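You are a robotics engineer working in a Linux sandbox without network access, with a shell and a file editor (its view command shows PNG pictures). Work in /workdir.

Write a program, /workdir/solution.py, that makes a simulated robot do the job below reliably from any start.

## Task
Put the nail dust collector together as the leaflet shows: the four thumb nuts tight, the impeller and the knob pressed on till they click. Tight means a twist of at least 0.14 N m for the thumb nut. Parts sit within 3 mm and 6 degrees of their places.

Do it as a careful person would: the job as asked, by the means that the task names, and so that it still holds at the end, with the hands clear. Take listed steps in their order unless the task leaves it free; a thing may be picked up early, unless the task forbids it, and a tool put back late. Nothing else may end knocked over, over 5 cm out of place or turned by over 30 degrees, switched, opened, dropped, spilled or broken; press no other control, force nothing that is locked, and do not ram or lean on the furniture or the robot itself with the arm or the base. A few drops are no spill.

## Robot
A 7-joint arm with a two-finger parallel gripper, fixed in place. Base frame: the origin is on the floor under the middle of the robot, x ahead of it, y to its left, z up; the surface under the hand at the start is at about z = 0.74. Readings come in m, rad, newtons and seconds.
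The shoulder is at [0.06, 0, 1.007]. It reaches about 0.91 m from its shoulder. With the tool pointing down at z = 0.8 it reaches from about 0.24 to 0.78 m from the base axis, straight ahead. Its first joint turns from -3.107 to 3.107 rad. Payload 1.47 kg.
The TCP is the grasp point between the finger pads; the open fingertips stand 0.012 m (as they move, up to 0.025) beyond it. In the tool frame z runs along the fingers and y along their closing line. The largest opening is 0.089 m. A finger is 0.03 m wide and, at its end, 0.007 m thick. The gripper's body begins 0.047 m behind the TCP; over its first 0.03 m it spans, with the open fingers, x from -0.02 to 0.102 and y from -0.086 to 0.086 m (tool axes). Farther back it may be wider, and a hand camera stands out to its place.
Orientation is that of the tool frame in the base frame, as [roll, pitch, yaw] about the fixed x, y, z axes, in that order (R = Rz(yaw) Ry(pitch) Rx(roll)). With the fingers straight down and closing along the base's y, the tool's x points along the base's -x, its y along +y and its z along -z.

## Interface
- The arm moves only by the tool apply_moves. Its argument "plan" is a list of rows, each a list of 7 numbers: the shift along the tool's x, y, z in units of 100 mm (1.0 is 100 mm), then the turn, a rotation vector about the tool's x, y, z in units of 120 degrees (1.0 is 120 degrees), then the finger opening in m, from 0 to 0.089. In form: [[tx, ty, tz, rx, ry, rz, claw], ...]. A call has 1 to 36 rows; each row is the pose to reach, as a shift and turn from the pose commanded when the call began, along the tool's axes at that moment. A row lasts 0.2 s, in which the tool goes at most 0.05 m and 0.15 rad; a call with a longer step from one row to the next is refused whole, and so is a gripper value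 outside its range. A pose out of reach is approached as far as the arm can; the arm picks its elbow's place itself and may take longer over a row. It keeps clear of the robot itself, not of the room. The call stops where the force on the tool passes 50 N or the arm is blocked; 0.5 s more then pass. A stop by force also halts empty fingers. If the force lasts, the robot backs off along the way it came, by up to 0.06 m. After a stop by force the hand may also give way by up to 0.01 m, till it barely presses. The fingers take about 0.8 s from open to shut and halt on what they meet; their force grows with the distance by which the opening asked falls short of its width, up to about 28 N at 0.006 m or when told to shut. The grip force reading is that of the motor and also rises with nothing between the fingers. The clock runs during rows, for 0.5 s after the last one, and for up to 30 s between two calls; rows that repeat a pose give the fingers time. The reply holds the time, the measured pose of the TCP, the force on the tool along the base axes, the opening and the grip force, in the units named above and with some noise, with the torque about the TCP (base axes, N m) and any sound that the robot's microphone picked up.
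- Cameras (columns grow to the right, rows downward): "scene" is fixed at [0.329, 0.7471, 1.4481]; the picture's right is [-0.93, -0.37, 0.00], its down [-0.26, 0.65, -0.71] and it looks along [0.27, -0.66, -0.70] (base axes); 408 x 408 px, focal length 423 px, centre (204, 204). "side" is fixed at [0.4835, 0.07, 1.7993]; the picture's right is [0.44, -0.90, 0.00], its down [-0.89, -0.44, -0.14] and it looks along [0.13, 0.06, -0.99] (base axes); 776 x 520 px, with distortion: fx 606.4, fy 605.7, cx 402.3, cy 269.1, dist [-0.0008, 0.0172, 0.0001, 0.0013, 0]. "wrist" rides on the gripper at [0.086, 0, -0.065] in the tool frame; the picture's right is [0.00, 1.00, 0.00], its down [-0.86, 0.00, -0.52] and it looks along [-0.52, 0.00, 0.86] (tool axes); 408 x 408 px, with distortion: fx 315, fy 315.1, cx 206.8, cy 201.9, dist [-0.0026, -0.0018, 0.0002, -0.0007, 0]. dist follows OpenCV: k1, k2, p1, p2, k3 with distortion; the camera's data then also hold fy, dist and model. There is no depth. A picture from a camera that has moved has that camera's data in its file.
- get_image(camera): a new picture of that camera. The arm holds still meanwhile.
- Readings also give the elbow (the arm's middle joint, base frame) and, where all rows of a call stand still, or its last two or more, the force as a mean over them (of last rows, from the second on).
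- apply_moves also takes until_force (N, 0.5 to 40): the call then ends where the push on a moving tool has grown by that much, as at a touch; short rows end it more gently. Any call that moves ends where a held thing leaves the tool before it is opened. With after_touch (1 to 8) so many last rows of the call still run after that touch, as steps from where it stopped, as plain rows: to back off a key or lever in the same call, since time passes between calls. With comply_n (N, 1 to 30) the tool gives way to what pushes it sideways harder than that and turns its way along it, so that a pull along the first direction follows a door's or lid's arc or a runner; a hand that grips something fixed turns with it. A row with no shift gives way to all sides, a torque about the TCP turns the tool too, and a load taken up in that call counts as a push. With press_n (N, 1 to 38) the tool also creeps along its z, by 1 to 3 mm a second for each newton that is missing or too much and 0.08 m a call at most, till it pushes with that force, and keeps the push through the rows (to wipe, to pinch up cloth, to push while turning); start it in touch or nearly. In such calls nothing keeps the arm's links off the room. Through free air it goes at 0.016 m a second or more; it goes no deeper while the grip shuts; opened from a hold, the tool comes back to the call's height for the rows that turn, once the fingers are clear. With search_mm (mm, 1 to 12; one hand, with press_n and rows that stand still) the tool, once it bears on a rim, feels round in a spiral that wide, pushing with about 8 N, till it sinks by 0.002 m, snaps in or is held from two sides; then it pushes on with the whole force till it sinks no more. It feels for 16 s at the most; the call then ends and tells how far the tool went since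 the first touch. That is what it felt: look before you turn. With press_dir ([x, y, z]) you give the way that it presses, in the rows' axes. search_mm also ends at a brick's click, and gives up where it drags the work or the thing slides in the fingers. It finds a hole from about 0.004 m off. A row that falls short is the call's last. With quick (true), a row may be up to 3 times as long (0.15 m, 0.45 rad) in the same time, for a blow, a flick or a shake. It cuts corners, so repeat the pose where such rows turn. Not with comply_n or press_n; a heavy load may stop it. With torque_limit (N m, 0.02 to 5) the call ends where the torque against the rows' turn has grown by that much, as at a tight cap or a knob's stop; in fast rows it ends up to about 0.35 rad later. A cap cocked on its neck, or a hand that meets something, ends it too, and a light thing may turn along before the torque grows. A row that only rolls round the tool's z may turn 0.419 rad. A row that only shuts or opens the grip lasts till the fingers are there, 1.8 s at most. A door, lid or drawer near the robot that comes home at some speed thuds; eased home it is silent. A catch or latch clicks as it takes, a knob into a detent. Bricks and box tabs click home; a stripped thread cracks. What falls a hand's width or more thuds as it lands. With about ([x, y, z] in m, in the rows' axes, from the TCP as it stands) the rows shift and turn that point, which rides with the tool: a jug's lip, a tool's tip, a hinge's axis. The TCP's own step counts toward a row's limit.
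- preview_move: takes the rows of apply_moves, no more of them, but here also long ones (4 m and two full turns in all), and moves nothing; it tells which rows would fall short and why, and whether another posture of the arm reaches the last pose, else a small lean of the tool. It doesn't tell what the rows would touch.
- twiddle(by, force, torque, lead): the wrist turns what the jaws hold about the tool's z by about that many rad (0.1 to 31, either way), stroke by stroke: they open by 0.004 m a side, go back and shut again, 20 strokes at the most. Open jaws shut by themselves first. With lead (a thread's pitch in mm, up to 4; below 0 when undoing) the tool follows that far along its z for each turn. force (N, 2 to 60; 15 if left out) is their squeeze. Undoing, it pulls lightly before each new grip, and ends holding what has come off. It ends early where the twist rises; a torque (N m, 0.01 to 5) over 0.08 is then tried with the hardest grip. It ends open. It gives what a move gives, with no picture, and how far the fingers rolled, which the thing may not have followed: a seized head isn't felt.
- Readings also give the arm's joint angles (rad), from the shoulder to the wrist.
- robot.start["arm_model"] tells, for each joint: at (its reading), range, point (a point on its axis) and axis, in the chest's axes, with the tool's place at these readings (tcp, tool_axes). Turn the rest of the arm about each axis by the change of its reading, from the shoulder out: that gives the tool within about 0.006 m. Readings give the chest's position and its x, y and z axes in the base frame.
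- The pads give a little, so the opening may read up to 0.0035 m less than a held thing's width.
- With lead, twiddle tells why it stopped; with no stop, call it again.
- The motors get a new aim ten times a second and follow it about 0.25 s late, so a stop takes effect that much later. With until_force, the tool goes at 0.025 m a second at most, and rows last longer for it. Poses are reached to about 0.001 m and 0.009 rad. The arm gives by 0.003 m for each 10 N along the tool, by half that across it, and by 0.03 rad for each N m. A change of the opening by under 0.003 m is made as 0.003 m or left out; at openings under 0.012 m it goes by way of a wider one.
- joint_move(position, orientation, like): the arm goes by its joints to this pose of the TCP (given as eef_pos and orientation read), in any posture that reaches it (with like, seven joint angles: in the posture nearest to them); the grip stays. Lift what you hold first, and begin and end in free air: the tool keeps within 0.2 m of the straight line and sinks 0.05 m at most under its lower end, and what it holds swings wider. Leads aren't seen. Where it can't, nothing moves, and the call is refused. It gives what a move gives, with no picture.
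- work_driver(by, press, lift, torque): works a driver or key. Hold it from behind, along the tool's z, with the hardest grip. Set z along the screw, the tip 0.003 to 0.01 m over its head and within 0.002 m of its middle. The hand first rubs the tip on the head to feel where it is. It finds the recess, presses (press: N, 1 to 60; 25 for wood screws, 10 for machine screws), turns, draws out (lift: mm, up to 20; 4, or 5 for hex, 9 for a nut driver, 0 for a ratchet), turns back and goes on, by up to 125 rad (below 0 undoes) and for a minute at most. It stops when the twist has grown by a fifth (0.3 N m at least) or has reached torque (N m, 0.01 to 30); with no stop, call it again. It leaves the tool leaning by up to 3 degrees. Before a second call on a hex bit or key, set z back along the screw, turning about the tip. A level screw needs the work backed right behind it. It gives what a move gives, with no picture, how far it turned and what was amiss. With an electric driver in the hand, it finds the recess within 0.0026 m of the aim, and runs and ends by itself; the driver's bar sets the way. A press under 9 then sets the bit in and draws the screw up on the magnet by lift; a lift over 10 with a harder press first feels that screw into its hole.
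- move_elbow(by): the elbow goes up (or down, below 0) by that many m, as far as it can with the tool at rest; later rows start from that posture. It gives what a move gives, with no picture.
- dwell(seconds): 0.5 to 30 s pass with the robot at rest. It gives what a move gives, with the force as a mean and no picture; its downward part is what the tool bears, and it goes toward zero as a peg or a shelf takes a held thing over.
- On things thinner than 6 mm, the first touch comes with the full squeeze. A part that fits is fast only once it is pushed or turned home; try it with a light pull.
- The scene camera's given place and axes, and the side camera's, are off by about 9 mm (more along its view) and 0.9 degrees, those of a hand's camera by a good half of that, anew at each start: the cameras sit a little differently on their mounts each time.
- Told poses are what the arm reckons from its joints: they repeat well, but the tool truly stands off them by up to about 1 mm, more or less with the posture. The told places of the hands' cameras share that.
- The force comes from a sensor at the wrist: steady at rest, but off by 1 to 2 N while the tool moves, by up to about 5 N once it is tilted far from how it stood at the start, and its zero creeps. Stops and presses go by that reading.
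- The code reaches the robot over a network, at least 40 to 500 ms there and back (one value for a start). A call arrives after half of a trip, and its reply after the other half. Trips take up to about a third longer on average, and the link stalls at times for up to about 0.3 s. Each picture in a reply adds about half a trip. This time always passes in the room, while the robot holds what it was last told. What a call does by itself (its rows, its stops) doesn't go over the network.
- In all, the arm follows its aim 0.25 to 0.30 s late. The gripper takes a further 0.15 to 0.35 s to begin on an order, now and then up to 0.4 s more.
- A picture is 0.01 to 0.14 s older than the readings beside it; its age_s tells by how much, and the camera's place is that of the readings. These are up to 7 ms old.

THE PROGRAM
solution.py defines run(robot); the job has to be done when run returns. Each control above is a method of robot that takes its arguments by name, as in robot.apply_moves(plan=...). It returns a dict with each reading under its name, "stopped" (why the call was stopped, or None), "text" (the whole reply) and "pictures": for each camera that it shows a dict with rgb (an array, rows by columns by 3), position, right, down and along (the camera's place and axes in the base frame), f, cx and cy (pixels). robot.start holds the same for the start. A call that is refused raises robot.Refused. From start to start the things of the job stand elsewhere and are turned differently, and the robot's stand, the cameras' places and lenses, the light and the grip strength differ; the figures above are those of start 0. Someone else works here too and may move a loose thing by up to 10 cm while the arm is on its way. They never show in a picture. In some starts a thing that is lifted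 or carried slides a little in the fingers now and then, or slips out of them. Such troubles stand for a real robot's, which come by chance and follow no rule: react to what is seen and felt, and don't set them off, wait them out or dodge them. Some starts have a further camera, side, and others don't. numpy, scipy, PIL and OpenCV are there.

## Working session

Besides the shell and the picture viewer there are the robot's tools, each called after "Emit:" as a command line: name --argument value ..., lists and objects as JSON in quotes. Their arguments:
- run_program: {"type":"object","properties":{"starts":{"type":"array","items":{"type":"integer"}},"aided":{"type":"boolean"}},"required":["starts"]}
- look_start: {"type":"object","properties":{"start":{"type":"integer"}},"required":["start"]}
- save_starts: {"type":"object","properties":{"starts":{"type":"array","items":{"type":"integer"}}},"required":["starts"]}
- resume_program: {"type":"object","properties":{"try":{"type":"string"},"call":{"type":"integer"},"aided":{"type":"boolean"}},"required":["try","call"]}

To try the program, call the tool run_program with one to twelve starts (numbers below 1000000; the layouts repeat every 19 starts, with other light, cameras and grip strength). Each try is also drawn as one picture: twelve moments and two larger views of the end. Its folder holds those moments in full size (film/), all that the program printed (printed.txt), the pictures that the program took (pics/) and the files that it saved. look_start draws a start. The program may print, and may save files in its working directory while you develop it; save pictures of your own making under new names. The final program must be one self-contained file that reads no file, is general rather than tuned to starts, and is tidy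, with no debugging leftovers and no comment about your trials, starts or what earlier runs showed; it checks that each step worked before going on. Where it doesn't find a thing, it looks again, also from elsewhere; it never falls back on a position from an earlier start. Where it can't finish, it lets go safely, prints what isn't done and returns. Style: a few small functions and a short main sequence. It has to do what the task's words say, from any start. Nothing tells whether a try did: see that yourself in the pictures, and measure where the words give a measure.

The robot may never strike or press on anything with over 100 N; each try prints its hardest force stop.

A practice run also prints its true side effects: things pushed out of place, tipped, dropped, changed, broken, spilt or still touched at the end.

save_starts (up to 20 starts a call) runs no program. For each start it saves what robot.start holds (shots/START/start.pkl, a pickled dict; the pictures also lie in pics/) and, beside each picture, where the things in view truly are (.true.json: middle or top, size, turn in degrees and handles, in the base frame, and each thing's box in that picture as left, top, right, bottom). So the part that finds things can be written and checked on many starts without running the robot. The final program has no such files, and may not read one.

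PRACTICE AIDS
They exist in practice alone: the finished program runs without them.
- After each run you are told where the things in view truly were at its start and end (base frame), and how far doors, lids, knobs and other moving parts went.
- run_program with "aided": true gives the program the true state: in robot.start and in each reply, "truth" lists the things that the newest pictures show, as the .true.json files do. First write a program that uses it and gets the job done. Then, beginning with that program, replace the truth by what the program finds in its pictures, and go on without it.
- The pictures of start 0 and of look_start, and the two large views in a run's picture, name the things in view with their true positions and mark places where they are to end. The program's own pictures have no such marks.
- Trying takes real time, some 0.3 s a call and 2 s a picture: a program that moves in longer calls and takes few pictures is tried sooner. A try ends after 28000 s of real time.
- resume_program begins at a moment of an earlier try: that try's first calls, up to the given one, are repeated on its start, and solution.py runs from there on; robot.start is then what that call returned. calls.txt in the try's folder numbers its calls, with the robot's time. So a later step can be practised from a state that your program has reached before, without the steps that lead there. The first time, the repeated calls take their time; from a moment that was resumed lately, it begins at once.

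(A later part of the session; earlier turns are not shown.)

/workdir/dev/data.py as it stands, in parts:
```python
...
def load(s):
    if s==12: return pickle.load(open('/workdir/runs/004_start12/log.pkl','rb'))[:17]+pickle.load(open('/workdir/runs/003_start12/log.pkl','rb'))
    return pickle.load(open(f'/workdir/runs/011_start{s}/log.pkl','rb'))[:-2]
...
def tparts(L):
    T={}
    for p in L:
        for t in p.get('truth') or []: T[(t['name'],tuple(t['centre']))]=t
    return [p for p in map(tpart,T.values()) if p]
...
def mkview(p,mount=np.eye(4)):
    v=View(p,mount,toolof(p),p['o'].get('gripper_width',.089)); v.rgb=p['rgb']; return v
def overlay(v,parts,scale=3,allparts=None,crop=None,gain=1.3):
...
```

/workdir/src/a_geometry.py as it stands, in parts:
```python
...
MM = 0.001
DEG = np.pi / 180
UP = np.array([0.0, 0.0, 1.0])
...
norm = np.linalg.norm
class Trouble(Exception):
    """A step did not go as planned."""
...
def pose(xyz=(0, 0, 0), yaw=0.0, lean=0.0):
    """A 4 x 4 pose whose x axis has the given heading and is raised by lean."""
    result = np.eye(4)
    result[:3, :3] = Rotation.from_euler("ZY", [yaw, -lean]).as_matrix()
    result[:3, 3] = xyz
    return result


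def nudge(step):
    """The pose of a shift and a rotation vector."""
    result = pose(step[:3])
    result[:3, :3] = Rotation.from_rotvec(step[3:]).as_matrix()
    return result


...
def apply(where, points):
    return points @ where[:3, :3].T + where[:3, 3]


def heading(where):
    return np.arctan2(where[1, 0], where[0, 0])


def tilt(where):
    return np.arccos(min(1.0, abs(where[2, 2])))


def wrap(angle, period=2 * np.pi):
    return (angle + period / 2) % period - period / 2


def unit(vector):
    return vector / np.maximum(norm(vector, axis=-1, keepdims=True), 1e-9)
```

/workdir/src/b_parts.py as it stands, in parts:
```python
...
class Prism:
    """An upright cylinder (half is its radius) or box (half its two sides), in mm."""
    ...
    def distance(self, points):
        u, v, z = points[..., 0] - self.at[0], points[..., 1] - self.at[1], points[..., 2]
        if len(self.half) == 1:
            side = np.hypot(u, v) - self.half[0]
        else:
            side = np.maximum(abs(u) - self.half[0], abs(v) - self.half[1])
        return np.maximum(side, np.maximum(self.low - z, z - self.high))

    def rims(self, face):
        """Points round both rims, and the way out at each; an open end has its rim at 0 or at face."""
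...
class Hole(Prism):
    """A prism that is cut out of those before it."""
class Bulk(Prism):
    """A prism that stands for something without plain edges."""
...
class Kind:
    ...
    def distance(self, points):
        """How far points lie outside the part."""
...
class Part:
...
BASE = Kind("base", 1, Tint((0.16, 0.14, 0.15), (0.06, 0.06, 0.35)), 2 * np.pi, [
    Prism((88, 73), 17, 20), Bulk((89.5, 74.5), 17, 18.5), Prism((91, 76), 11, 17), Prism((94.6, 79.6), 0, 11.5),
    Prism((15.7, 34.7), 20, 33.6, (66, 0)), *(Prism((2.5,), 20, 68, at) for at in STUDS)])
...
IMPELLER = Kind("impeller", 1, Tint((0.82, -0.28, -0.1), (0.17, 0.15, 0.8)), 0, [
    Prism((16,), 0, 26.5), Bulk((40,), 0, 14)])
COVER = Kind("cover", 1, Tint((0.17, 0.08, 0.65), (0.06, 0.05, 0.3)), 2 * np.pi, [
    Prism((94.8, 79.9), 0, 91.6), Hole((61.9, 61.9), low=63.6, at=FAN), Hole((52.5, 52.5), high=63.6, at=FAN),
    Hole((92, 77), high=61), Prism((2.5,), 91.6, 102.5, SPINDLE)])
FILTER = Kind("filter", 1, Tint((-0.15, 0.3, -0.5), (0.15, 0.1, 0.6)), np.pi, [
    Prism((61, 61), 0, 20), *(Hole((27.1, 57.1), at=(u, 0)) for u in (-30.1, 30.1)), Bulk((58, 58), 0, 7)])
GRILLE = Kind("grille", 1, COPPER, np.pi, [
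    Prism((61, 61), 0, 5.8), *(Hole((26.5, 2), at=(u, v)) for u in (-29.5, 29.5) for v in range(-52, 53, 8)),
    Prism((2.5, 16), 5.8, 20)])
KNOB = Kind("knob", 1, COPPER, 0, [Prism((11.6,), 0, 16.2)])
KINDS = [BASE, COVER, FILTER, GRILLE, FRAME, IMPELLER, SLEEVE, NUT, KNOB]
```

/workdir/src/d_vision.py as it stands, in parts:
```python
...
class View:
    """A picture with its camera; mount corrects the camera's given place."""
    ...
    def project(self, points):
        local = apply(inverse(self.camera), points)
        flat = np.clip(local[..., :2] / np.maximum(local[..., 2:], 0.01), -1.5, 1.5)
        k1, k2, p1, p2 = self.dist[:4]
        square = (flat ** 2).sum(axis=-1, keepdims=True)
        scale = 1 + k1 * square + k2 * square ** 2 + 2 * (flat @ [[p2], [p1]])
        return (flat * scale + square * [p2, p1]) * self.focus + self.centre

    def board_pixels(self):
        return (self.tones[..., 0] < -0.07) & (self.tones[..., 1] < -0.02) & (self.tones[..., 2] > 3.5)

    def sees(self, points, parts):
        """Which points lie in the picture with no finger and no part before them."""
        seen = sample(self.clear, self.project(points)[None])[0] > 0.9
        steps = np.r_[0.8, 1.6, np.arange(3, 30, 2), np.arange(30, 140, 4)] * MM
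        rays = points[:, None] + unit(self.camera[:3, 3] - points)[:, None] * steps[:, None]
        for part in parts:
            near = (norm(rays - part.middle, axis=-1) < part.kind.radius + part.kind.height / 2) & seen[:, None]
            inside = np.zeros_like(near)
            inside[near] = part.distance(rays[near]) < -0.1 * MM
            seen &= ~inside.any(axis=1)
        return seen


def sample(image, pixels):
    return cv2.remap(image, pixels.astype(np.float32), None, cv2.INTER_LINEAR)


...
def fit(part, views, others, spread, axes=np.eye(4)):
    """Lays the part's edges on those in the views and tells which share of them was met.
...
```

View /workdir/v/a.png

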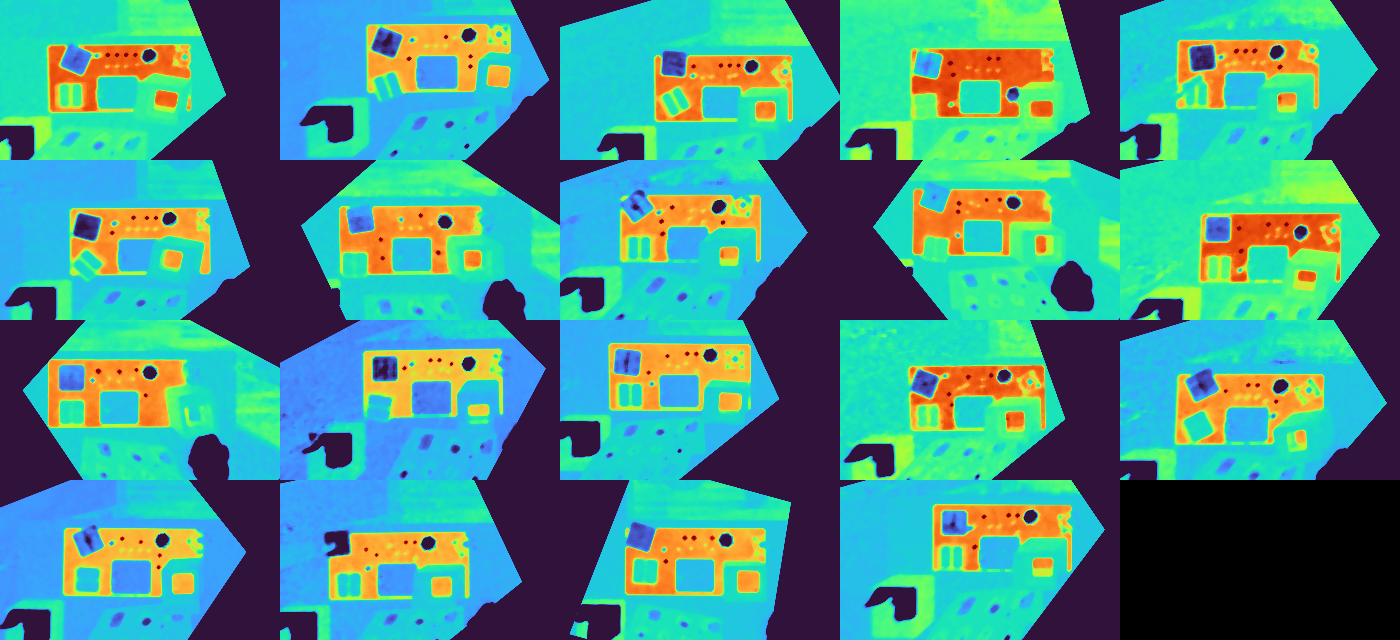

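```bash
cd /workdir && python - <<'E'
s=open('src/d_vision.py').read()
a=s.index('    def board_pixels'); b=s.index('    def sees')
s=s[:a]+s[b:]
s+='''

def table_map(centre, half, cell):
    """A grid of points at the centre's height."""
    x, y = np.meshgrid(*(np.arange(-size, size + cell / 2, cell) for size in half), indexing="ij")
    return np.dstack([x, y, 0 * x]) + centre


def find_board(views, centre, half):
    """The middle of the green board, and its tones."""
    grid, cells, tones = table_map(centre, half, 5 * MM), [], []
    for view in views:
        pixels = view.project(grid)
        tone, seen = sample(view.tones, pixels), sample(view.clear, pixels) > 0.9
        green = cv2.medianBlur(-tone[..., :2].mean(axis=2), 5)
        mask = seen & (green > 0.075) & (green < 0.25) & (abs(tone[..., 0] - tone[..., 1]) < 0.25)
        mask = cv2.morphologyEx(mask.astype(np.uint8), cv2.MORPH_OPEN, np.ones((5, 5))) > 0
        cells.append(grid[mask])
        tones.append(tone[mask])
    if sum(map(len, cells)) < 500:
        raise Trouble("the work board is not in sight")
    return np.percentile(np.vstack(cells), [2, 98], axis=0).mean(axis=0), np.median(np.vstack(tones), axis=0)


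def likely_poses(kind, views, board_tones, centre, half, count):
    """The poses on the board at which the kind's colour fills its upper face and ends there, with their scores."""
    cell = 2 * MM
    grid = table_map(centre, half, cell)
    likeness, seen = 0, 0
    for view in views:
        pixels = view.project(grid + UP * kind.face)
        clear = sample(view.clear, pixels)
        likeness, seen = likeness + clear * kind.tint.likeness(sample(view.tones, pixels) - board_tones), seen + clear
    likeness = (likeness / (seen + 0.01)).astype(np.float32)
    patch = table_map(UP * kind.face, [np.ceil(kind.radius / cell + 5) * cell] * 2, cell)
    found = []
    for yaw in np.arange(0, kind.period or 0.01, 5 * DEG):
        turned = apply(pose(yaw=-yaw), patch)
        face = (kind.distance(turned - UP * MM) < 0) & (kind.distance(turned + UP * MM) > 0)
        border = (cv2.dilate(face.astype(np.uint8), np.ones((9, 9))) > 0) & ~face
        score = cv2.filter2D(likeness, -1, face / face.sum() - 0.6 * border / border.sum(), borderType=0)
        peaks = np.argwhere((score == cv2.dilate(score, np.ones((9, 9)))) & (score > 0.08))
        found += [(score[i, j], pose(grid[i, j], yaw)) for i, j in peaks]
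    kept = []
    for score, where in sorted(found, key=lambda entry: -entry[0]):
        if len(kept) < count and not any(norm(step[:3]) < 15 * MM and abs(wrap(step[5], kind.period or 1)) < 20 * DEG
                                         for step in (gap(other, where) for _, other in kept)):
            kept.append((score, where))
    return kept


def recognise(kind, views, others, board_tones, centre, half):
    """The parts of a kind that lie about the centre, the surest first."""
    found, tilts = [], 0 if kind.period == 0 else 1.5
    for colour, where in likely_poses(kind, views, board_tones, centre, half, kind.count + 3):
        part = Part(kind, where)
        if all(other.distance(part.middle) > 0 for other in others):
            share = fit(part, views, others, (3, 3, 0.7, tilts, tilts, 3 if kind.period else 0))
            found.append((share + 0.5 * colour, part))
    sure = []
    for score, part in sorted(found, key=lambda entry: -entry[0]):
        if score > 0.7 and all(norm(part.middle - other.middle) > 1.5 * kind.radius for other in sure):
            part.score = score
            sure.append(part)
    return sure, sorted(np.round([f[0] for f in found], 2).tolist())[::-1]


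def calibrate(views, board_tones, centre, half):
    """The camera's mount and the board's height that make all views agree on the sleeves and nuts."""
    marks, sightings = [], []
    for view, kind in product(views, (SLEEVE, NUT)):
        for part in recognise(kind, [view], [], board_tones, centre, half)[0]:
            top = apply(part.pose, UP * kind.face)
            if all(norm(mark - top[:2]) > 15 * MM for mark in marks):
                marks.append(top[:2])
            sightings.append((view, np.argmin(norm(marks - top[:2], axis=1)), kind.face, view.project(top)))
    if len(sightings) < len(marks) + 10:
        raise Trouble("too few parts in sight to check the camera")

    def errors(state):
        for view in views:
            view.camera = view.told @ nudge(state[:6])
        places = state[7:].reshape(-1, 2)
        misses = [view.project(np.r_[places[mark], state[6] + face]) - pixel for view, mark, face, pixel in sightings]
        return np.r_[np.ravel(misses), state[:3] * 40, state[3:6] * 20]

    guess = np.r_[np.zeros(6), centre[2], np.ravel(marks)]
    for scale in (3.0, 0.4):
        guess = least_squares(errors, guess, loss="cauchy", f_scale=scale, x_scale=MM).x
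    errors(guess)
    calibrate.info = len(sightings), len(marks), np.median(abs(errors(guess)))
    return nudge(guess[:6]), guess[6]
'''
open('src/d_vision.py','w').write(s)
E
cat > /tmp/t5.py <<'E'
import sys,time; sys.path.insert(0,'dev')
from data import *
for s in map(int,sys.argv[1:]):
    L=load(s); P=tparts(L); V=[mkview(p) for p in L]; t=time.time()
    st=pickle.load(open(f'shots/{s}/start.pkl','rb'))
    c,_=find_board([View(st['pictures']['scene'])],(.65,.2,.748),(.45,.7))
    c2,tones=find_board(V[:3],c,(.3,.5))
    n=sum(p['name'] in('survey','cal') for p in L)
    M,z=calibrate(V[:n],tones,c2,(.27,.5)); c2[2]=z
    print(s,np.round(c,3),np.round(c2,4),'mount',np.round(gap(np.eye(4),M)*1000,1),calibrate.info,round(time.time()-t,1))
    V=[mkview(p,M) for p in L]; found=[]
    for k in KINDS:
        F,sc=recognise(k,V[:n],found,tones,c2,(.27,.5)); F=F[:k.count]; found+=F; out=[]
        for f in F:
            q=min((q for q in P if q.kind is k),key=lambda q:norm(q.middle-f.middle))
            out.append(f"{np.round((f.middle-q.middle)*1000,1)}"+(f" {wrap(heading(f.pose)-heading(q.pose),k.period)/DEG:.1f} t{tilt(f.pose)/DEG:.1f}" if k.period else ''))
        print('  ',k.name,sc,*out)
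    print(round(time.time()-t,1))
    pickle.dump((M,[(f.kind.name,f.pose) for f in found]),open(f'/tmp/cal{s}.pkl','wb'))
E
python /tmp/t5.py 2 3 10
```

```text
2 [0.688 0.308 0.748] [0.7075 0.285  0.7479] mount [-3.1  5.2  1.7  5.9 -9.2  4.5] (51, 10, np.float64(0.06740919480434115)) 3.4
   base [1.2, 0.91, 0.69, 0.64] [ 0.9  0.7 -0.1] 0.0 t0.3
   cover [1.33, 0.9, 0.89, 0.82] [ 0.8  0.8 -0.1] 0.1 t0.4
   filter [1.22, 1.06, 0.79, 0.61] [ 1.2  0.9 -0. ] 0.5 t0.2
   grille [1.28, 0.91, 0.77, 0.54] [-4.5  1.4 -0.2] 0.2 t0.5
   fan frame [1.04, 0.47, 0.43, 0.41] [ 0.8  0.6 -0.5] -0.3 t0.8
   impeller [1.15, 0.56, 0.45] [ 0.9  0.8 -0.3]
   sleeve [1.3, 1.26, 1.25, 1.21] [ 1.2  0.6 -0.1] [ 1.1  0.5 -0.2] [ 1.   0.5 -0.2] [ 0.9  0.5 -0.1]
   thumb nut [1.35, 1.23, 1.21, 1.19, 0.5, 0.47, 0.46] [ 1.2  0.5 -0.1] [1.  0.4 0.1] [1.1 0.4 0. ] [ 0.9  0.4 -0. ]
   knob [1.36, 0.88, 0.87, 0.83] [ 1.   0.5 -0.4]
19.8
3 [0.66  0.21  0.748] [0.6575 0.2025 0.7489] mount [ -3.3   0.1  -6.5 -10.2   0.6  -0.9] (47, 8, np.float64(0.08151990934777587)) 2.8
   base [1.18, 0.84, 0.61, 0.59] [-0.5  1.5  0.6] -0.0 t0.3
   cover [1.14, 0.86, 0.85, 0.69] [-0.1  0.4  7.6] -0.1 t3.4
   filter [1.16, 1.07, 0.76, 0.66] [-0.4  1.7  0.9] 0.1 t0.0
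   grille [1.25, 0.8, 0.57, 0.52] [-0.1  1.9  0.9] 0.3 t0.5
   fan frame [1.01, 0.35, 0.33, 0.3] [-0.1  1.1  0.8] 0.0 t0.6
   impeller [0.36]
   sleeve [1.3, 1.24, 1.23, 1.22] [-0.3  1.5  0.9] [-0.3  1.3  0.7] [-0.3  1.4  0.8] [-0.4  1.2  0.7]
   thumb nut [1.33, 1.25, 1.25, 1.18, 0.43, 0.38, 0.37] [-0.3  1.3  0.5] [-0.2  1.2  0.9] [-0.3  1.5  0.8] [-0.2  1.2  1. ]
   knob [1.22, 0.86, 0.77, 0.74] [-0.6  1.6  0.6]
16.4
10 [0.613 0.07  0.748] [0.6    0.0975 0.7482] mount [ 1.3 -1.3  3.3  1.3 14.4 -3.4] (44, 10, np.float64(0.12455630561537134)) 3.2
   base [1.12, 0.78, 0.68, 0.6] [0.4 0.8 0.2] 0.0 t0.3
   cover [1.27, 0.86, 0.76, 0.52] [-0.   0.8  0.5] -0.4 t0.5
   filter [1.08, 0.93, 0.83, 0.56] [0.3 0.7 0.1] -0.0 t0.2
   grille [1.22, 0.78, 0.56, 0.52] [0.2 1.1 0.6] -0.1 t0.2
   fan frame [0.94, 0.45, 0.25, 0.22] [0.6 0.7 6.8] -0.4 t7.7
   impeller [1.14, 0.46, 0.33] [ 0.3  1.1 -0.3]
   sleeve [1.27, 1.25, 1.25, 1.22] [0.3 0.8 0.3] [0.4 0.7 0.5] [0.3 0.8 0.2] [0.3 0.9 0.1]
   thumb nut [1.3, 1.21, 1.21, 1.2, 0.34, 0.33, 0.27] [0.3 0.7 0.3] [0.4 0.9 0. ] [0.4 0.7 0.3] [ 0.3  1.1 -0. ]
   knob [1.29, 0.8, 0.77, 0.74] [0.3 0.8 0. ]
17.7
```

```bash
cd /workdir
cp /tmp/t5.py dev/t_detect.py; rm -f v/a.png; python dev/t_detect.py 6 13 17 | grep -v sleeve; cat > /tmp/t6.py <<'E'
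import sys; sys.path.insert(0,'dev')
from data import *
N={k.name:k for k in KINDS}; ims=[]
for s,i,k,sc in ((2,13,GRILLE,3),(3,1,IMPELLER,1.8)):
    M,F=pickle.load(open(f'/tmp/cal{s}.pkl','rb')); P=[Part(N[n],T) for n,T in F]; L=load(s)
    if k is GRILLE:
        q=[p for p in tparts(L) if p.kind is k][0]; q.pose[:2,3]+=[.001,.0005]; P=[q]
    ims.append(overlay(mkview(L[i],M),P,sc,None,730))
grid(ims,2)
E
python /tmp/t6.py
```

```text
6 [0.643 0.143 0.748] [0.65   0.1381 0.7501] mount [-3.8 -0.1 -1.1 -2.   0.3 13.3] (46, 9, np.float64(0.08235209472448446)) 2.1
   base [1.14, 0.82, 0.63, 0.57] [-1.  -0.1  2.1] -0.0 t0.2
   cover [1.17, 0.83, 0.72, 0.68] [-1.4 -0.1  2.1] -0.1 t0.2
   filter [1.12, 0.98, 0.71, 0.52] [-1.3  0.3  2.1] 0.1 t0.7
   grille [1.3, 0.86, 0.54, 0.39] [-1.6  0.1  1.8] -0.1 t0.3
   fan frame [0.98, 0.58, 0.33, 0.33] [-1.3 -0.4  2.2] -0.3 t0.2
   impeller [1.13, 0.48, 0.38] [-1.1 -0.3  1.7]
   thumb nut [1.29, 1.25, 1.24, 1.23, 0.44, 0.34, 0.33] [-1.1 -0.3  2. ] [-0.8 -0.   2.1] [-0.7 -0.5  2.1] [-0.8  0.   2.1]
   knob [1.3, 0.91, 0.91, 0.85] [-0.9 -0.2  1.5]
13.5
13 [0.633 0.188 0.748] [0.6525 0.1475 0.7506] mount [ 1.7  4.8 10.2 -0.4  0.  -3.5] (46, 9, np.float64(0.06972412318319243)) 2.0
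   base [1.22, 0.72, 0.67, 0.5] [-0.3  1.2  2.8] -0.0 t0.3
   cover [1.31, 0.89, 0.84, 0.79] [-0.8  1.   2.9] 0.0 t0.1
   filter [1.22, 1.11, 0.76, 0.66] [-0.2  1.5  2.8] 0.0 t0.3
   grille [1.26, 0.88, 0.53, 0.41] [-0.1  1.5  2.6] -0.2 t0.2
   fan frame [1.1, 0.66, 0.31, 0.28] [-0.4  0.8  1.8] 0.4 t0.3
   impeller [1.15, 0.34] [-0.4  1.3  2. ]
   thumb nut [1.35, 1.32, 1.25, 1.19, 0.37, 0.35, 0.34] [-0.1  1.   2.8] [-0.2  1.1  2.9] [-0.2  1.2  2.9] [-0.2  0.9  2.4]
   knob [1.36, 0.97, 0.95, 0.84] [-0.2  0.9  2.4]
11.9
17 [0.655 0.165 0.748] [0.6585 0.15   0.7492] mount [-2.6  6.3  8.3 -4.3  6.6  0.6] (47, 11, np.float64(0.059399523138921495)) 2.5
   base [1.17, 0.72, 0.68, 0.61] [-0.3  1.5  1.2] -0.0 t0.2
   cover [1.26, 0.88, 0.8, 0.58] [-0.3  1.3  1.4] -0.0 t0.2
   filter [1.17, 1.02, 0.72, 0.67] [-0.6  1.9  0.9] -0.2 t0.3
   grille [1.21, 0.86, 0.56, 0.53] [-0.2  2.3  1.2] -0.5 t0.7
   fan frame [1.07, 0.43, 0.4, 0.4] [0.3 1.4 1.1] -0.1 t0.4
   impeller [0.47, 0.38]
   thumb nut [1.31, 1.3, 1.3, 1.19, 0.58, 0.42, 0.39] [0.  1.5 1.4] [-0.   1.6  1.4] [-0.3  1.8  1.3] [0.1 1.4 1.4]
   knob [1.37, 0.94, 0.88, 0.82] [-0.4  1.7  0.9]
12.9
```

View /workdir/v/a.png

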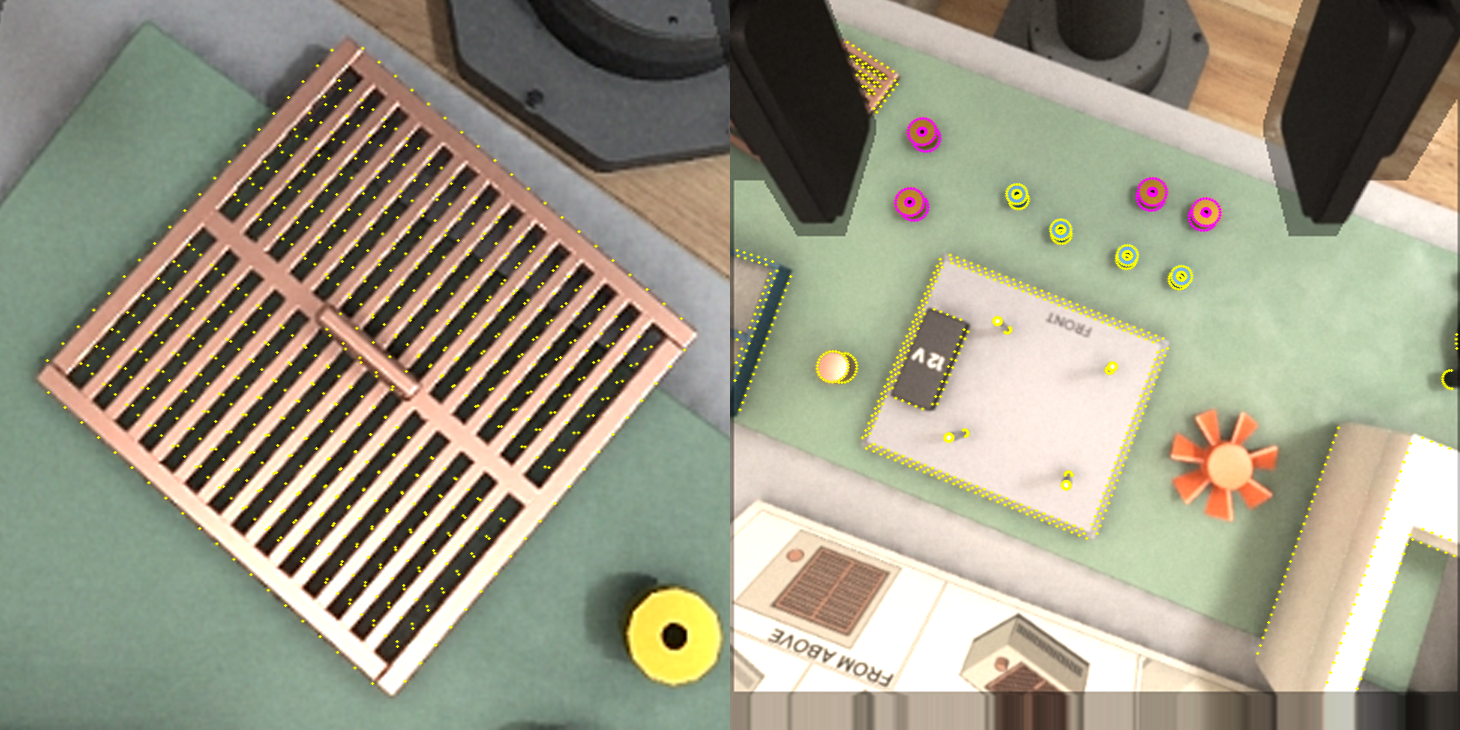

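```bash
cd /workdir && rm -f v/a.png; cat > /tmp/t7.py <<'E'
import sys; sys.path.insert(0,'dev')
from data import *
N={k.name:k for k in KINDS}
def ortho(v,T,z,h,res):
    a=np.arange(-h,h+1e-6,res); U,W=np.meshgrid(a,a[::-1])
    return a,sample(v.rgb.astype(np.float32),v.project(apply(T,np.dstack([U,W,U*0+z])*MM)))
ims=[]
for s in (13,6):
    M,F=pickle.load(open(f'/tmp/cal{s}.pkl','rb')); L=load(s); v=mkview(L[13],M)
    T=[T for n,T in F if n=='grille'][0]
    a,im=ortho(v,T,5.8,70,.2)
    r=im[:,(abs(a)>15)&(abs(a)<45),0].mean(1); d=np.gradient(r)
    pk=[round(float(a[::-1][i]),1)*1 for i in range(1,len(d)-1) if abs(d[i])>=abs(d[i-1]) and abs(d[i])>abs(d[i+1]) and abs(d[i])>2]
    print(pk)
    r=im[abs(a)<50][:,:,0].mean(0); d=np.gradient(r)
    print([round(float(a[i]),1) for i in range(1,len(d)-1) if abs(d[i])>=abs(d[i-1]) and abs(d[i])>abs(d[i+1]) and abs(d[i])>2])
    im=np.clip(im[...,::-1],0,255).astype(np.uint8).copy(); im[::50,::4]=(0,255,255); im[::4,::50]=(0,255,255); ims.append(im)
grid(ims,2)
E
python /tmp/t7.py
```

```text
[61.4, 56.8, 55.8, 50.6, 47.8, 46.8, 42.6, 39.8, 38.8, 34.6, 32.0, 30.8, 26.6, 24.0, 22.8, 18.6, 16.0, 15.0, 10.6, 8.0, 7.0, 2.6, -1.0, -5.4, -9.0, -13.4, -17.0, -21.4, -25.0, -29.6, -33.0, -37.4, -41.0, -45.4, -49.0, -50.6, -54.8, -59.6]
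[-62.4, -59.8, -55.0, -2.2, 0.0, 3.4, 55.8, 61.0]
[60.2, 54.4, 49.6, 45.2, 41.6, 37.2, 33.6, 29.2, 25.6, 21.2, 17.6, 13.2, 9.6, 5.2, 1.6, -2.8, -6.2, -10.8, -14.2, -18.8, -22.2, -26.8, -30.2, -34.8, -38.2, -42.8, -46.2, -50.8, -55.2, -57.4, -61.4, -64.8]
[-60.0, -54.4, -2.6, 1.4, 3.6, 55.8, 61.0]
```

View /workdir/v/a.png

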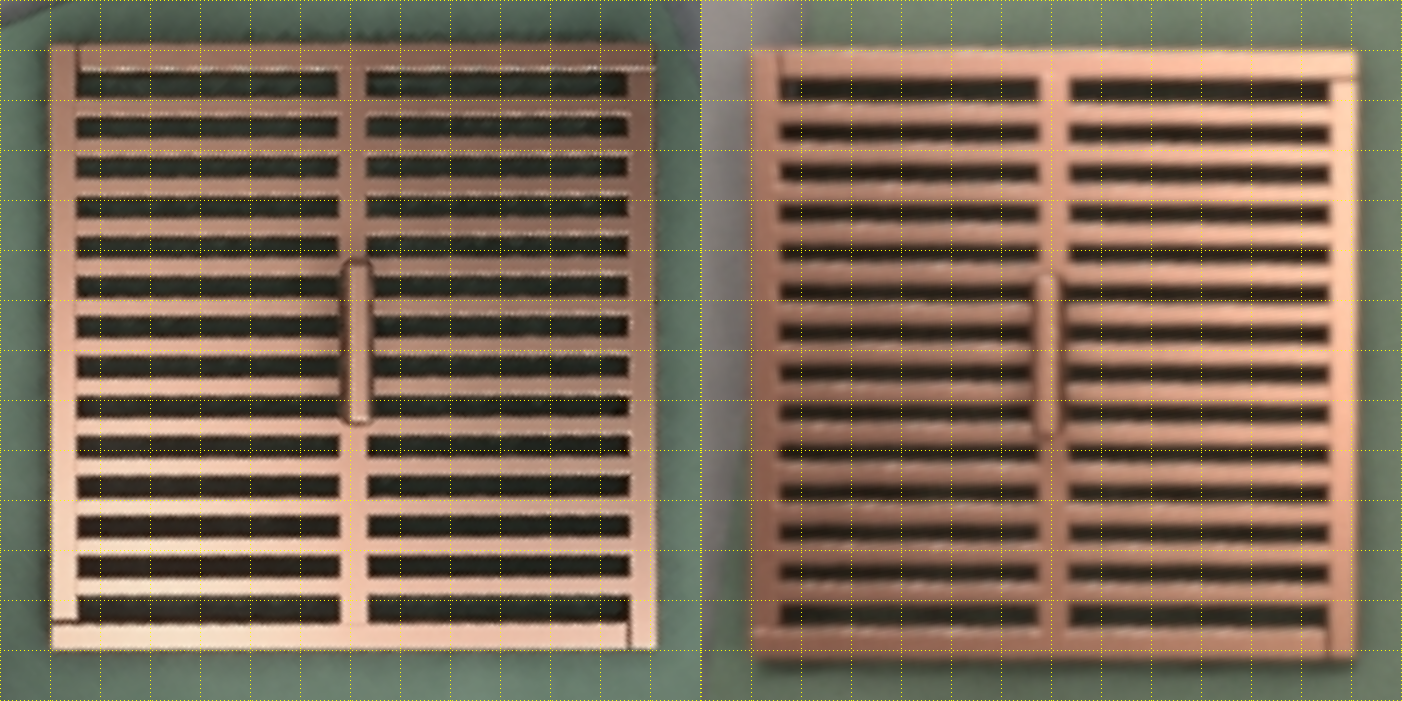

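```bash
cd /workdir && python - <<'E'
s=open('src/b_parts.py').read()
s=s.replace('''    Prism((61, 61), 0, 5.8), *(Hole((26.5, 2), at=(u, v)) for u in (-29.5, 29.5) for v in range(-52, 53, 8)),
    Prism((2.5, 16), 5.8, 20)])''','''    Prism((60.6, 60.6), 0, 5.8), *(Hole((26.3, 55.3), at=(u, 0)) for u in (-29.1, 29.1)),
    *(Prism((56, 1.6), 2, 5.8, (0, v)) for v in range(-48, 49, 8)), Prism((2.8, 16), 5.8, 20)])''')
s=s.replace("    Prism((16,), 0, 26.5), Bulk((40,), 0, 14)])","    Bulk((40,), 0, 14), Prism((16,), 0, 26.5)])")
open('src/b_parts.py','w').write(s)
s=open('src/d_vision.py').read()
s=s.replace("def calibrate(views, board_tones, centre, half):","def calibrate(views, board_tones, centre, half, felt=False):").replace("state[:3] * 40, state[3:6] * 20]","state[:3] * 40, state[3:6] * 20, (state[6] - centre[2]) * (2e4 if felt else 50)]")
s=s.replace("    for scale in (3.0, 0.4):","    for scale in (3.0, 0.5):")
open('src/d_vision.py','w').write(s)
E
sed -i 's/M,z=calibrate(V\[:n\],tones,c2,(.27,.5))/M,z=calibrate(V[:n],tones,c2,(.27,.5),True)/' dev/t_detect.py; python dev/t_detect.py 2 3 6 10 13 17 | grep -E "mount|grille|impeller"
cat > dev/rims2.py <<'E'
import sys; sys.path.insert(0,'/workdir/dev')
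from data import *
N={k.name:k for k in KINDS}
def sets():
    out=[]
    for s in (2,3,6,10,13,17):
        M,F=pickle.load(open(f'/tmp/cal{s}.pkl','rb')); out.append(([mkview(p,M) for p in load(s)],[Part(N[n],T) for n,T in F]))
    M=nudge(np.load('/workdir/dev/c12.npy')); out.append(([mkview(p,M) for p in load(12)],[Part(N[n],T) for n,T in pickle.load(open('/tmp/p12.pkl','rb'))]))
    return out
def scan(S,k,idx,span=1.6,zspan=3):
    A=np.arange(-span,span+.01,.1); B=np.arange(-zspan,zspan+.01,.2)
    Q=[]
    for V,P in S:
        q=[q for q in P if q.kind is k][0]
        if tilt(q.pose)>1.5*DEG: continue
        q.pose=pose((*q.pose[:2,3],.748),heading(q.pose)); fit(q,V,[o for o in P if o is not q],(1,1,0,0,0,.5 if k.period else 0)); Q.append((V,P,q))
    for i in idx:
        pr=k.prisms[i]; pts,out=pr.rims(k.face/MM); n=len(pts)//2
        for lev in (0,1):
            sl=slice(lev*n,lev*n+n); p0,o0=pts[sl],out[sl]
            for gn,m in ([('r',np.ones(n,bool))] if len(pr.half)==1 else [('uv'[a],abs(o0[:,a])>.5) for a in (0,1)]):
                if not m.any(): continue
                p,o=p0[m],o0[m]; E=np.zeros((len(A),len(B))); cnt=0
                for V,P,q in Q:
                  for v in V:
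                    W=apply(q.pose,p*MM); s=v.sees(W,P)
                    if not s.any() or norm(W[0]-v.camera[:3,3])>.36: continue
                    t=np.cross(UP,o[s])@q.pose[:3,:3].T; px=v.project(W[s]); al=unit(v.project(W[s]+t*MM)-px); ac=al[:,::-1]*(1,-1)
                    G=W[s][:,None,None]+(o[s]@q.pose[:3,:3].T)[:,None,None]*A[:,None,None]*MM+UP*B[:,None]*MM
                    sp=np.stack([sample(x,v.project(G).reshape(s.sum(),-1,2)) for x in v.slopes],-1)
                    e=np.maximum(norm(np.einsum('nsck,nk->nsc',sp,ac),axis=2)-norm(np.einsum('nsck,nk->nsc',sp,al),axis=2),0)
                    E+=((e/(e.max(1,keepdims=True)+3))**2).sum(0).reshape(E.shape); cnt+=s.sum()
                if cnt<40: continue
                a,b=np.unravel_index(E.argmax(),E.shape); j0=len(B)//2
                print(f"{k.name} {pr.half} z={p0[0,2]:.1f} {gn}: {A[a]:+.1f},{B[b]:+.1f} e={E.max()/cnt:.2f} | {A[E[:,j0].argmax()]:+.1f} e={E[:,j0].max()/cnt:.2f} n={cnt}")
if __name__=='__main__':
    S=sets()
    for k,idx in ((GRILLE,[0,5,16]),(FILTER,[0]),(COVER,[0,1,2,4]),(BASE,[0,2,3,4,5]),(KNOB,[0]),(IMPELLER,[1])): scan(S,k,idx)
E
python dev/rims2.py
```

```text
2 [0.688 0.308 0.748] [0.7075 0.285  0.748 ] mount [-3.1  5.2  1.7  6.  -9.3  4.4] (51, 10, np.float64(0.06931447249149869)) 2.6
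   grille [1.24, 0.81, 0.76, 0.55] [-4.2  1.4 -0.2] 0.1 t0.2
   impeller [1.13, 0.51] [ 0.9  0.8 -0.2]
3 [0.66  0.21  0.748] [0.6575 0.2025 0.748 ] mount [ -3.3  -0.6  -5.6 -11.4   0.6  -0.7] (47, 8, np.float64(0.08877376221295208)) 2.1
   grille [1.25, 0.79, 0.59, 0.54] [0.  2.1 0.5] 0.4 t0.7
   impeller [1.15, 0.48, 0.45, 0.33] [-0.5  1.5 -0.5]
6 [0.643 0.143 0.748] [0.65   0.1381 0.748 ] mount [-3.8 -1.3  0.9 -3.7  0.4 13.4] (46, 9, np.float64(0.09668954149441333)) 3.1
   grille [1.29, 0.92, 0.88, 0.57] [-1.   0.1  0.2] -0.1 t0.5
   impeller [1.12, 0.48, 0.34] [-1.  -0.3 -0.4]
10 [0.613 0.07  0.748] [0.6    0.0975 0.748 ] mount [ 1.2 -1.4  3.5  1.1 14.6 -3.4] (44, 10, np.float64(0.12512417445884694)) 2.3
   grille [1.25, 0.78, 0.6, 0.53] [0.3 1.4 1. ] -0.0 t0.4
   impeller [1.13, 0.4, 0.3] [ 0.3  1.1 -0.5]
13 [0.633 0.188 0.748] [0.6525 0.1475 0.748 ] mount [ 1.9  3.1 12.8 -3.2 -0.7 -4. ] (46, 9, np.float64(0.0839727311666536)) 2.5
   grille [1.27, 0.96, 0.72, 0.57] [0.4 1.6 0.7] -0.2 t0.1
   impeller [1.13, 0.4, 0.3] [-0.5  1.2 -0.6]
17 [0.655 0.165 0.748] [0.6585 0.15   0.748 ] mount [-2.5  5.4  9.6 -5.7  6.5  0.5] (47, 11, np.float64(0.07730930406404468)) 2.6
   grille [1.22, 0.74, 0.59, 0.56] [-0.1  2.5  0.6] -0.5 t0.5
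   impeller [1.11, 0.49, 0.41, 0.38] [ 0.   1.3 -0.3]
grille (60.6, 60.6) z=0.0 u: -0.9,+3.0 e=0.38 | -1.6 e=0.23 n=171
grille (60.6, 60.6) z=0.0 v: -0.6,+3.0 e=0.60 | -1.6 e=0.36 n=175
grille (60.6, 60.6) z=5.8 u: +0.1,-0.2 e=0.57 | +0.1 e=0.56 n=552
grille (60.6, 60.6) z=5.8 v: +0.1,-0.6 e=0.60 | +0.1 e=0.56 n=572
grille (56, 1.6) z=2.0 v: +0.2,+3.0 e=0.68 | +0.0 e=0.48 n=321
grille (56, 1.6) z=5.8 v: +0.3,-0.2 e=0.66 | +0.3 e=0.65 n=559
grille (2.8, 16) z=5.8 u: -1.3,+3.0 e=0.32 | -1.5 e=0.30 n=73
grille (2.8, 16) z=20.0 u: -1.0,-1.8 e=0.50 | -0.9 e=0.41 n=111
filter (61, 61) z=0.0 u: -0.2,+0.4 e=0.56 | -0.3 e=0.55 n=185
filter (61, 61) z=0.0 v: +0.1,+0.6 e=0.56 | -0.1 e=0.55 n=201
filter (61, 61) z=20.0 u: -0.1,-0.4 e=0.46 | -0.1 e=0.44 n=551
filter (61, 61) z=20.0 v: -0.1,-0.4 e=0.46 | +0.0 e=0.45 n=546
cover (94.8, 79.9) z=0.0 u: +0.2,-0.4 e=0.57 | +0.3 e=0.57 n=134
cover (94.8, 79.9) z=0.0 v: +0.3,+1.4 e=0.56 | -0.1 e=0.50 n=271
cover (94.8, 79.9) z=91.6 u: -0.2,+0.6 e=0.74 | +0.0 e=0.73 n=818
cover (94.8, 79.9) z=91.6 v: -0.2,+0.4 e=0.74 | -0.1 e=0.73 n=1001
cover (61.9, 61.9) z=63.6 u: +0.0,+0.0 e=0.27 | +0.0 e=0.27 n=478
cover (61.9, 61.9) z=63.6 v: +1.6,+3.0 e=0.31 | +0.2 e=0.27 n=417
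cover (61.9, 61.9) z=91.6 u: -0.1,-0.4 e=0.75 | -0.2 e=0.74 n=604
cover (61.9, 61.9) z=91.6 v: +0.0,-0.8 e=0.73 | -0.1 e=0.70 n=621
cover (52.5, 52.5) z=0.0 u: -1.6,+2.8 e=0.06 | -1.6 e=0.05 n=160
cover (52.5, 52.5) z=0.0 v: -0.3,-1.6 e=0.11 | -0.8 e=0.11 n=124
cover (52.5, 52.5) z=63.6 u: +0.3,-1.4 e=0.74 | +0.1 e=0.70 n=431
cover (52.5, 52.5) z=63.6 v: +0.3,-2.0 e=0.74 | +0.2 e=0.63 n=443
cover (2.5,) z=91.6 r: +0.6,+1.6 e=0.53 | +0.2 e=0.44 n=207
cover (2.5,) z=102.5 r: -0.9,+0.0 e=0.34 | -0.9 e=0.34 n=357
base (88, 73) z=20.0 u: +0.2,+0.4 e=0.42 | +0.2 e=0.42 n=1743
base (88, 73) z=20.0 v: +0.2,+0.2 e=0.50 | +0.3 e=0.50 n=2211
base (91, 76) z=11.0 u: -0.3,+3.0 e=0.39 | -0.4 e=0.30 n=371
base (91, 76) z=11.0 v: -0.9,+3.0 e=0.45 | -0.8 e=0.29 n=889
base (91, 76) z=17.0 u: +0.2,-0.2 e=0.31 | +0.2 e=0.31 n=1851
base (91, 76) z=17.0 v: +0.2,+0.4 e=0.37 | +0.1 e=0.36 n=2261
base (94.6, 79.6) z=0.0 u: -0.1,+2.0 e=0.28 | -0.4 e=0.28 n=410
base (94.6, 79.6) z=0.0 v: -1.6,+3.0 e=0.36 | -0.6 e=0.24 n=952
base (94.6, 79.6) z=11.5 u: +0.0,-0.6 e=0.43 | -0.1 e=0.42 n=1842
base (94.6, 79.6) z=11.5 v: -0.2,-1.0 e=0.49 | -0.1 e=0.45 n=2065
base (15.7, 34.7) z=20.0 u: +0.1,+1.2 e=0.61 | -0.3 e=0.57 n=467
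base (15.7, 34.7) z=20.0 v: +0.1,+1.2 e=0.68 | -0.2 e=0.62 n=179
base (15.7, 34.7) z=33.6 u: -0.1,+0.0 e=0.46 | -0.1 e=0.46 n=903
base (15.7, 34.7) z=33.6 v: -0.1,-0.2 e=0.51 | -0.1 e=0.51 n=398
base (2.5,) z=20.0 r: +0.3,-0.4 e=0.48 | +0.4 e=0.47 n=309
base (2.5,) z=68.0 r: -0.6,-0.2 e=0.40 | -0.6 e=0.39 n=432
knob (11.6,) z=0.0 r: +0.0,-0.8 e=0.42 | +0.4 e=0.41 n=756
knob (11.6,) z=16.2 r: -0.5,-0.4 e=0.55 | -0.4 e=0.54 n=1439
impeller (16,) z=26.5 r: -0.1,-0.2 e=0.63 | -0.1 e=0.63 n=863
```

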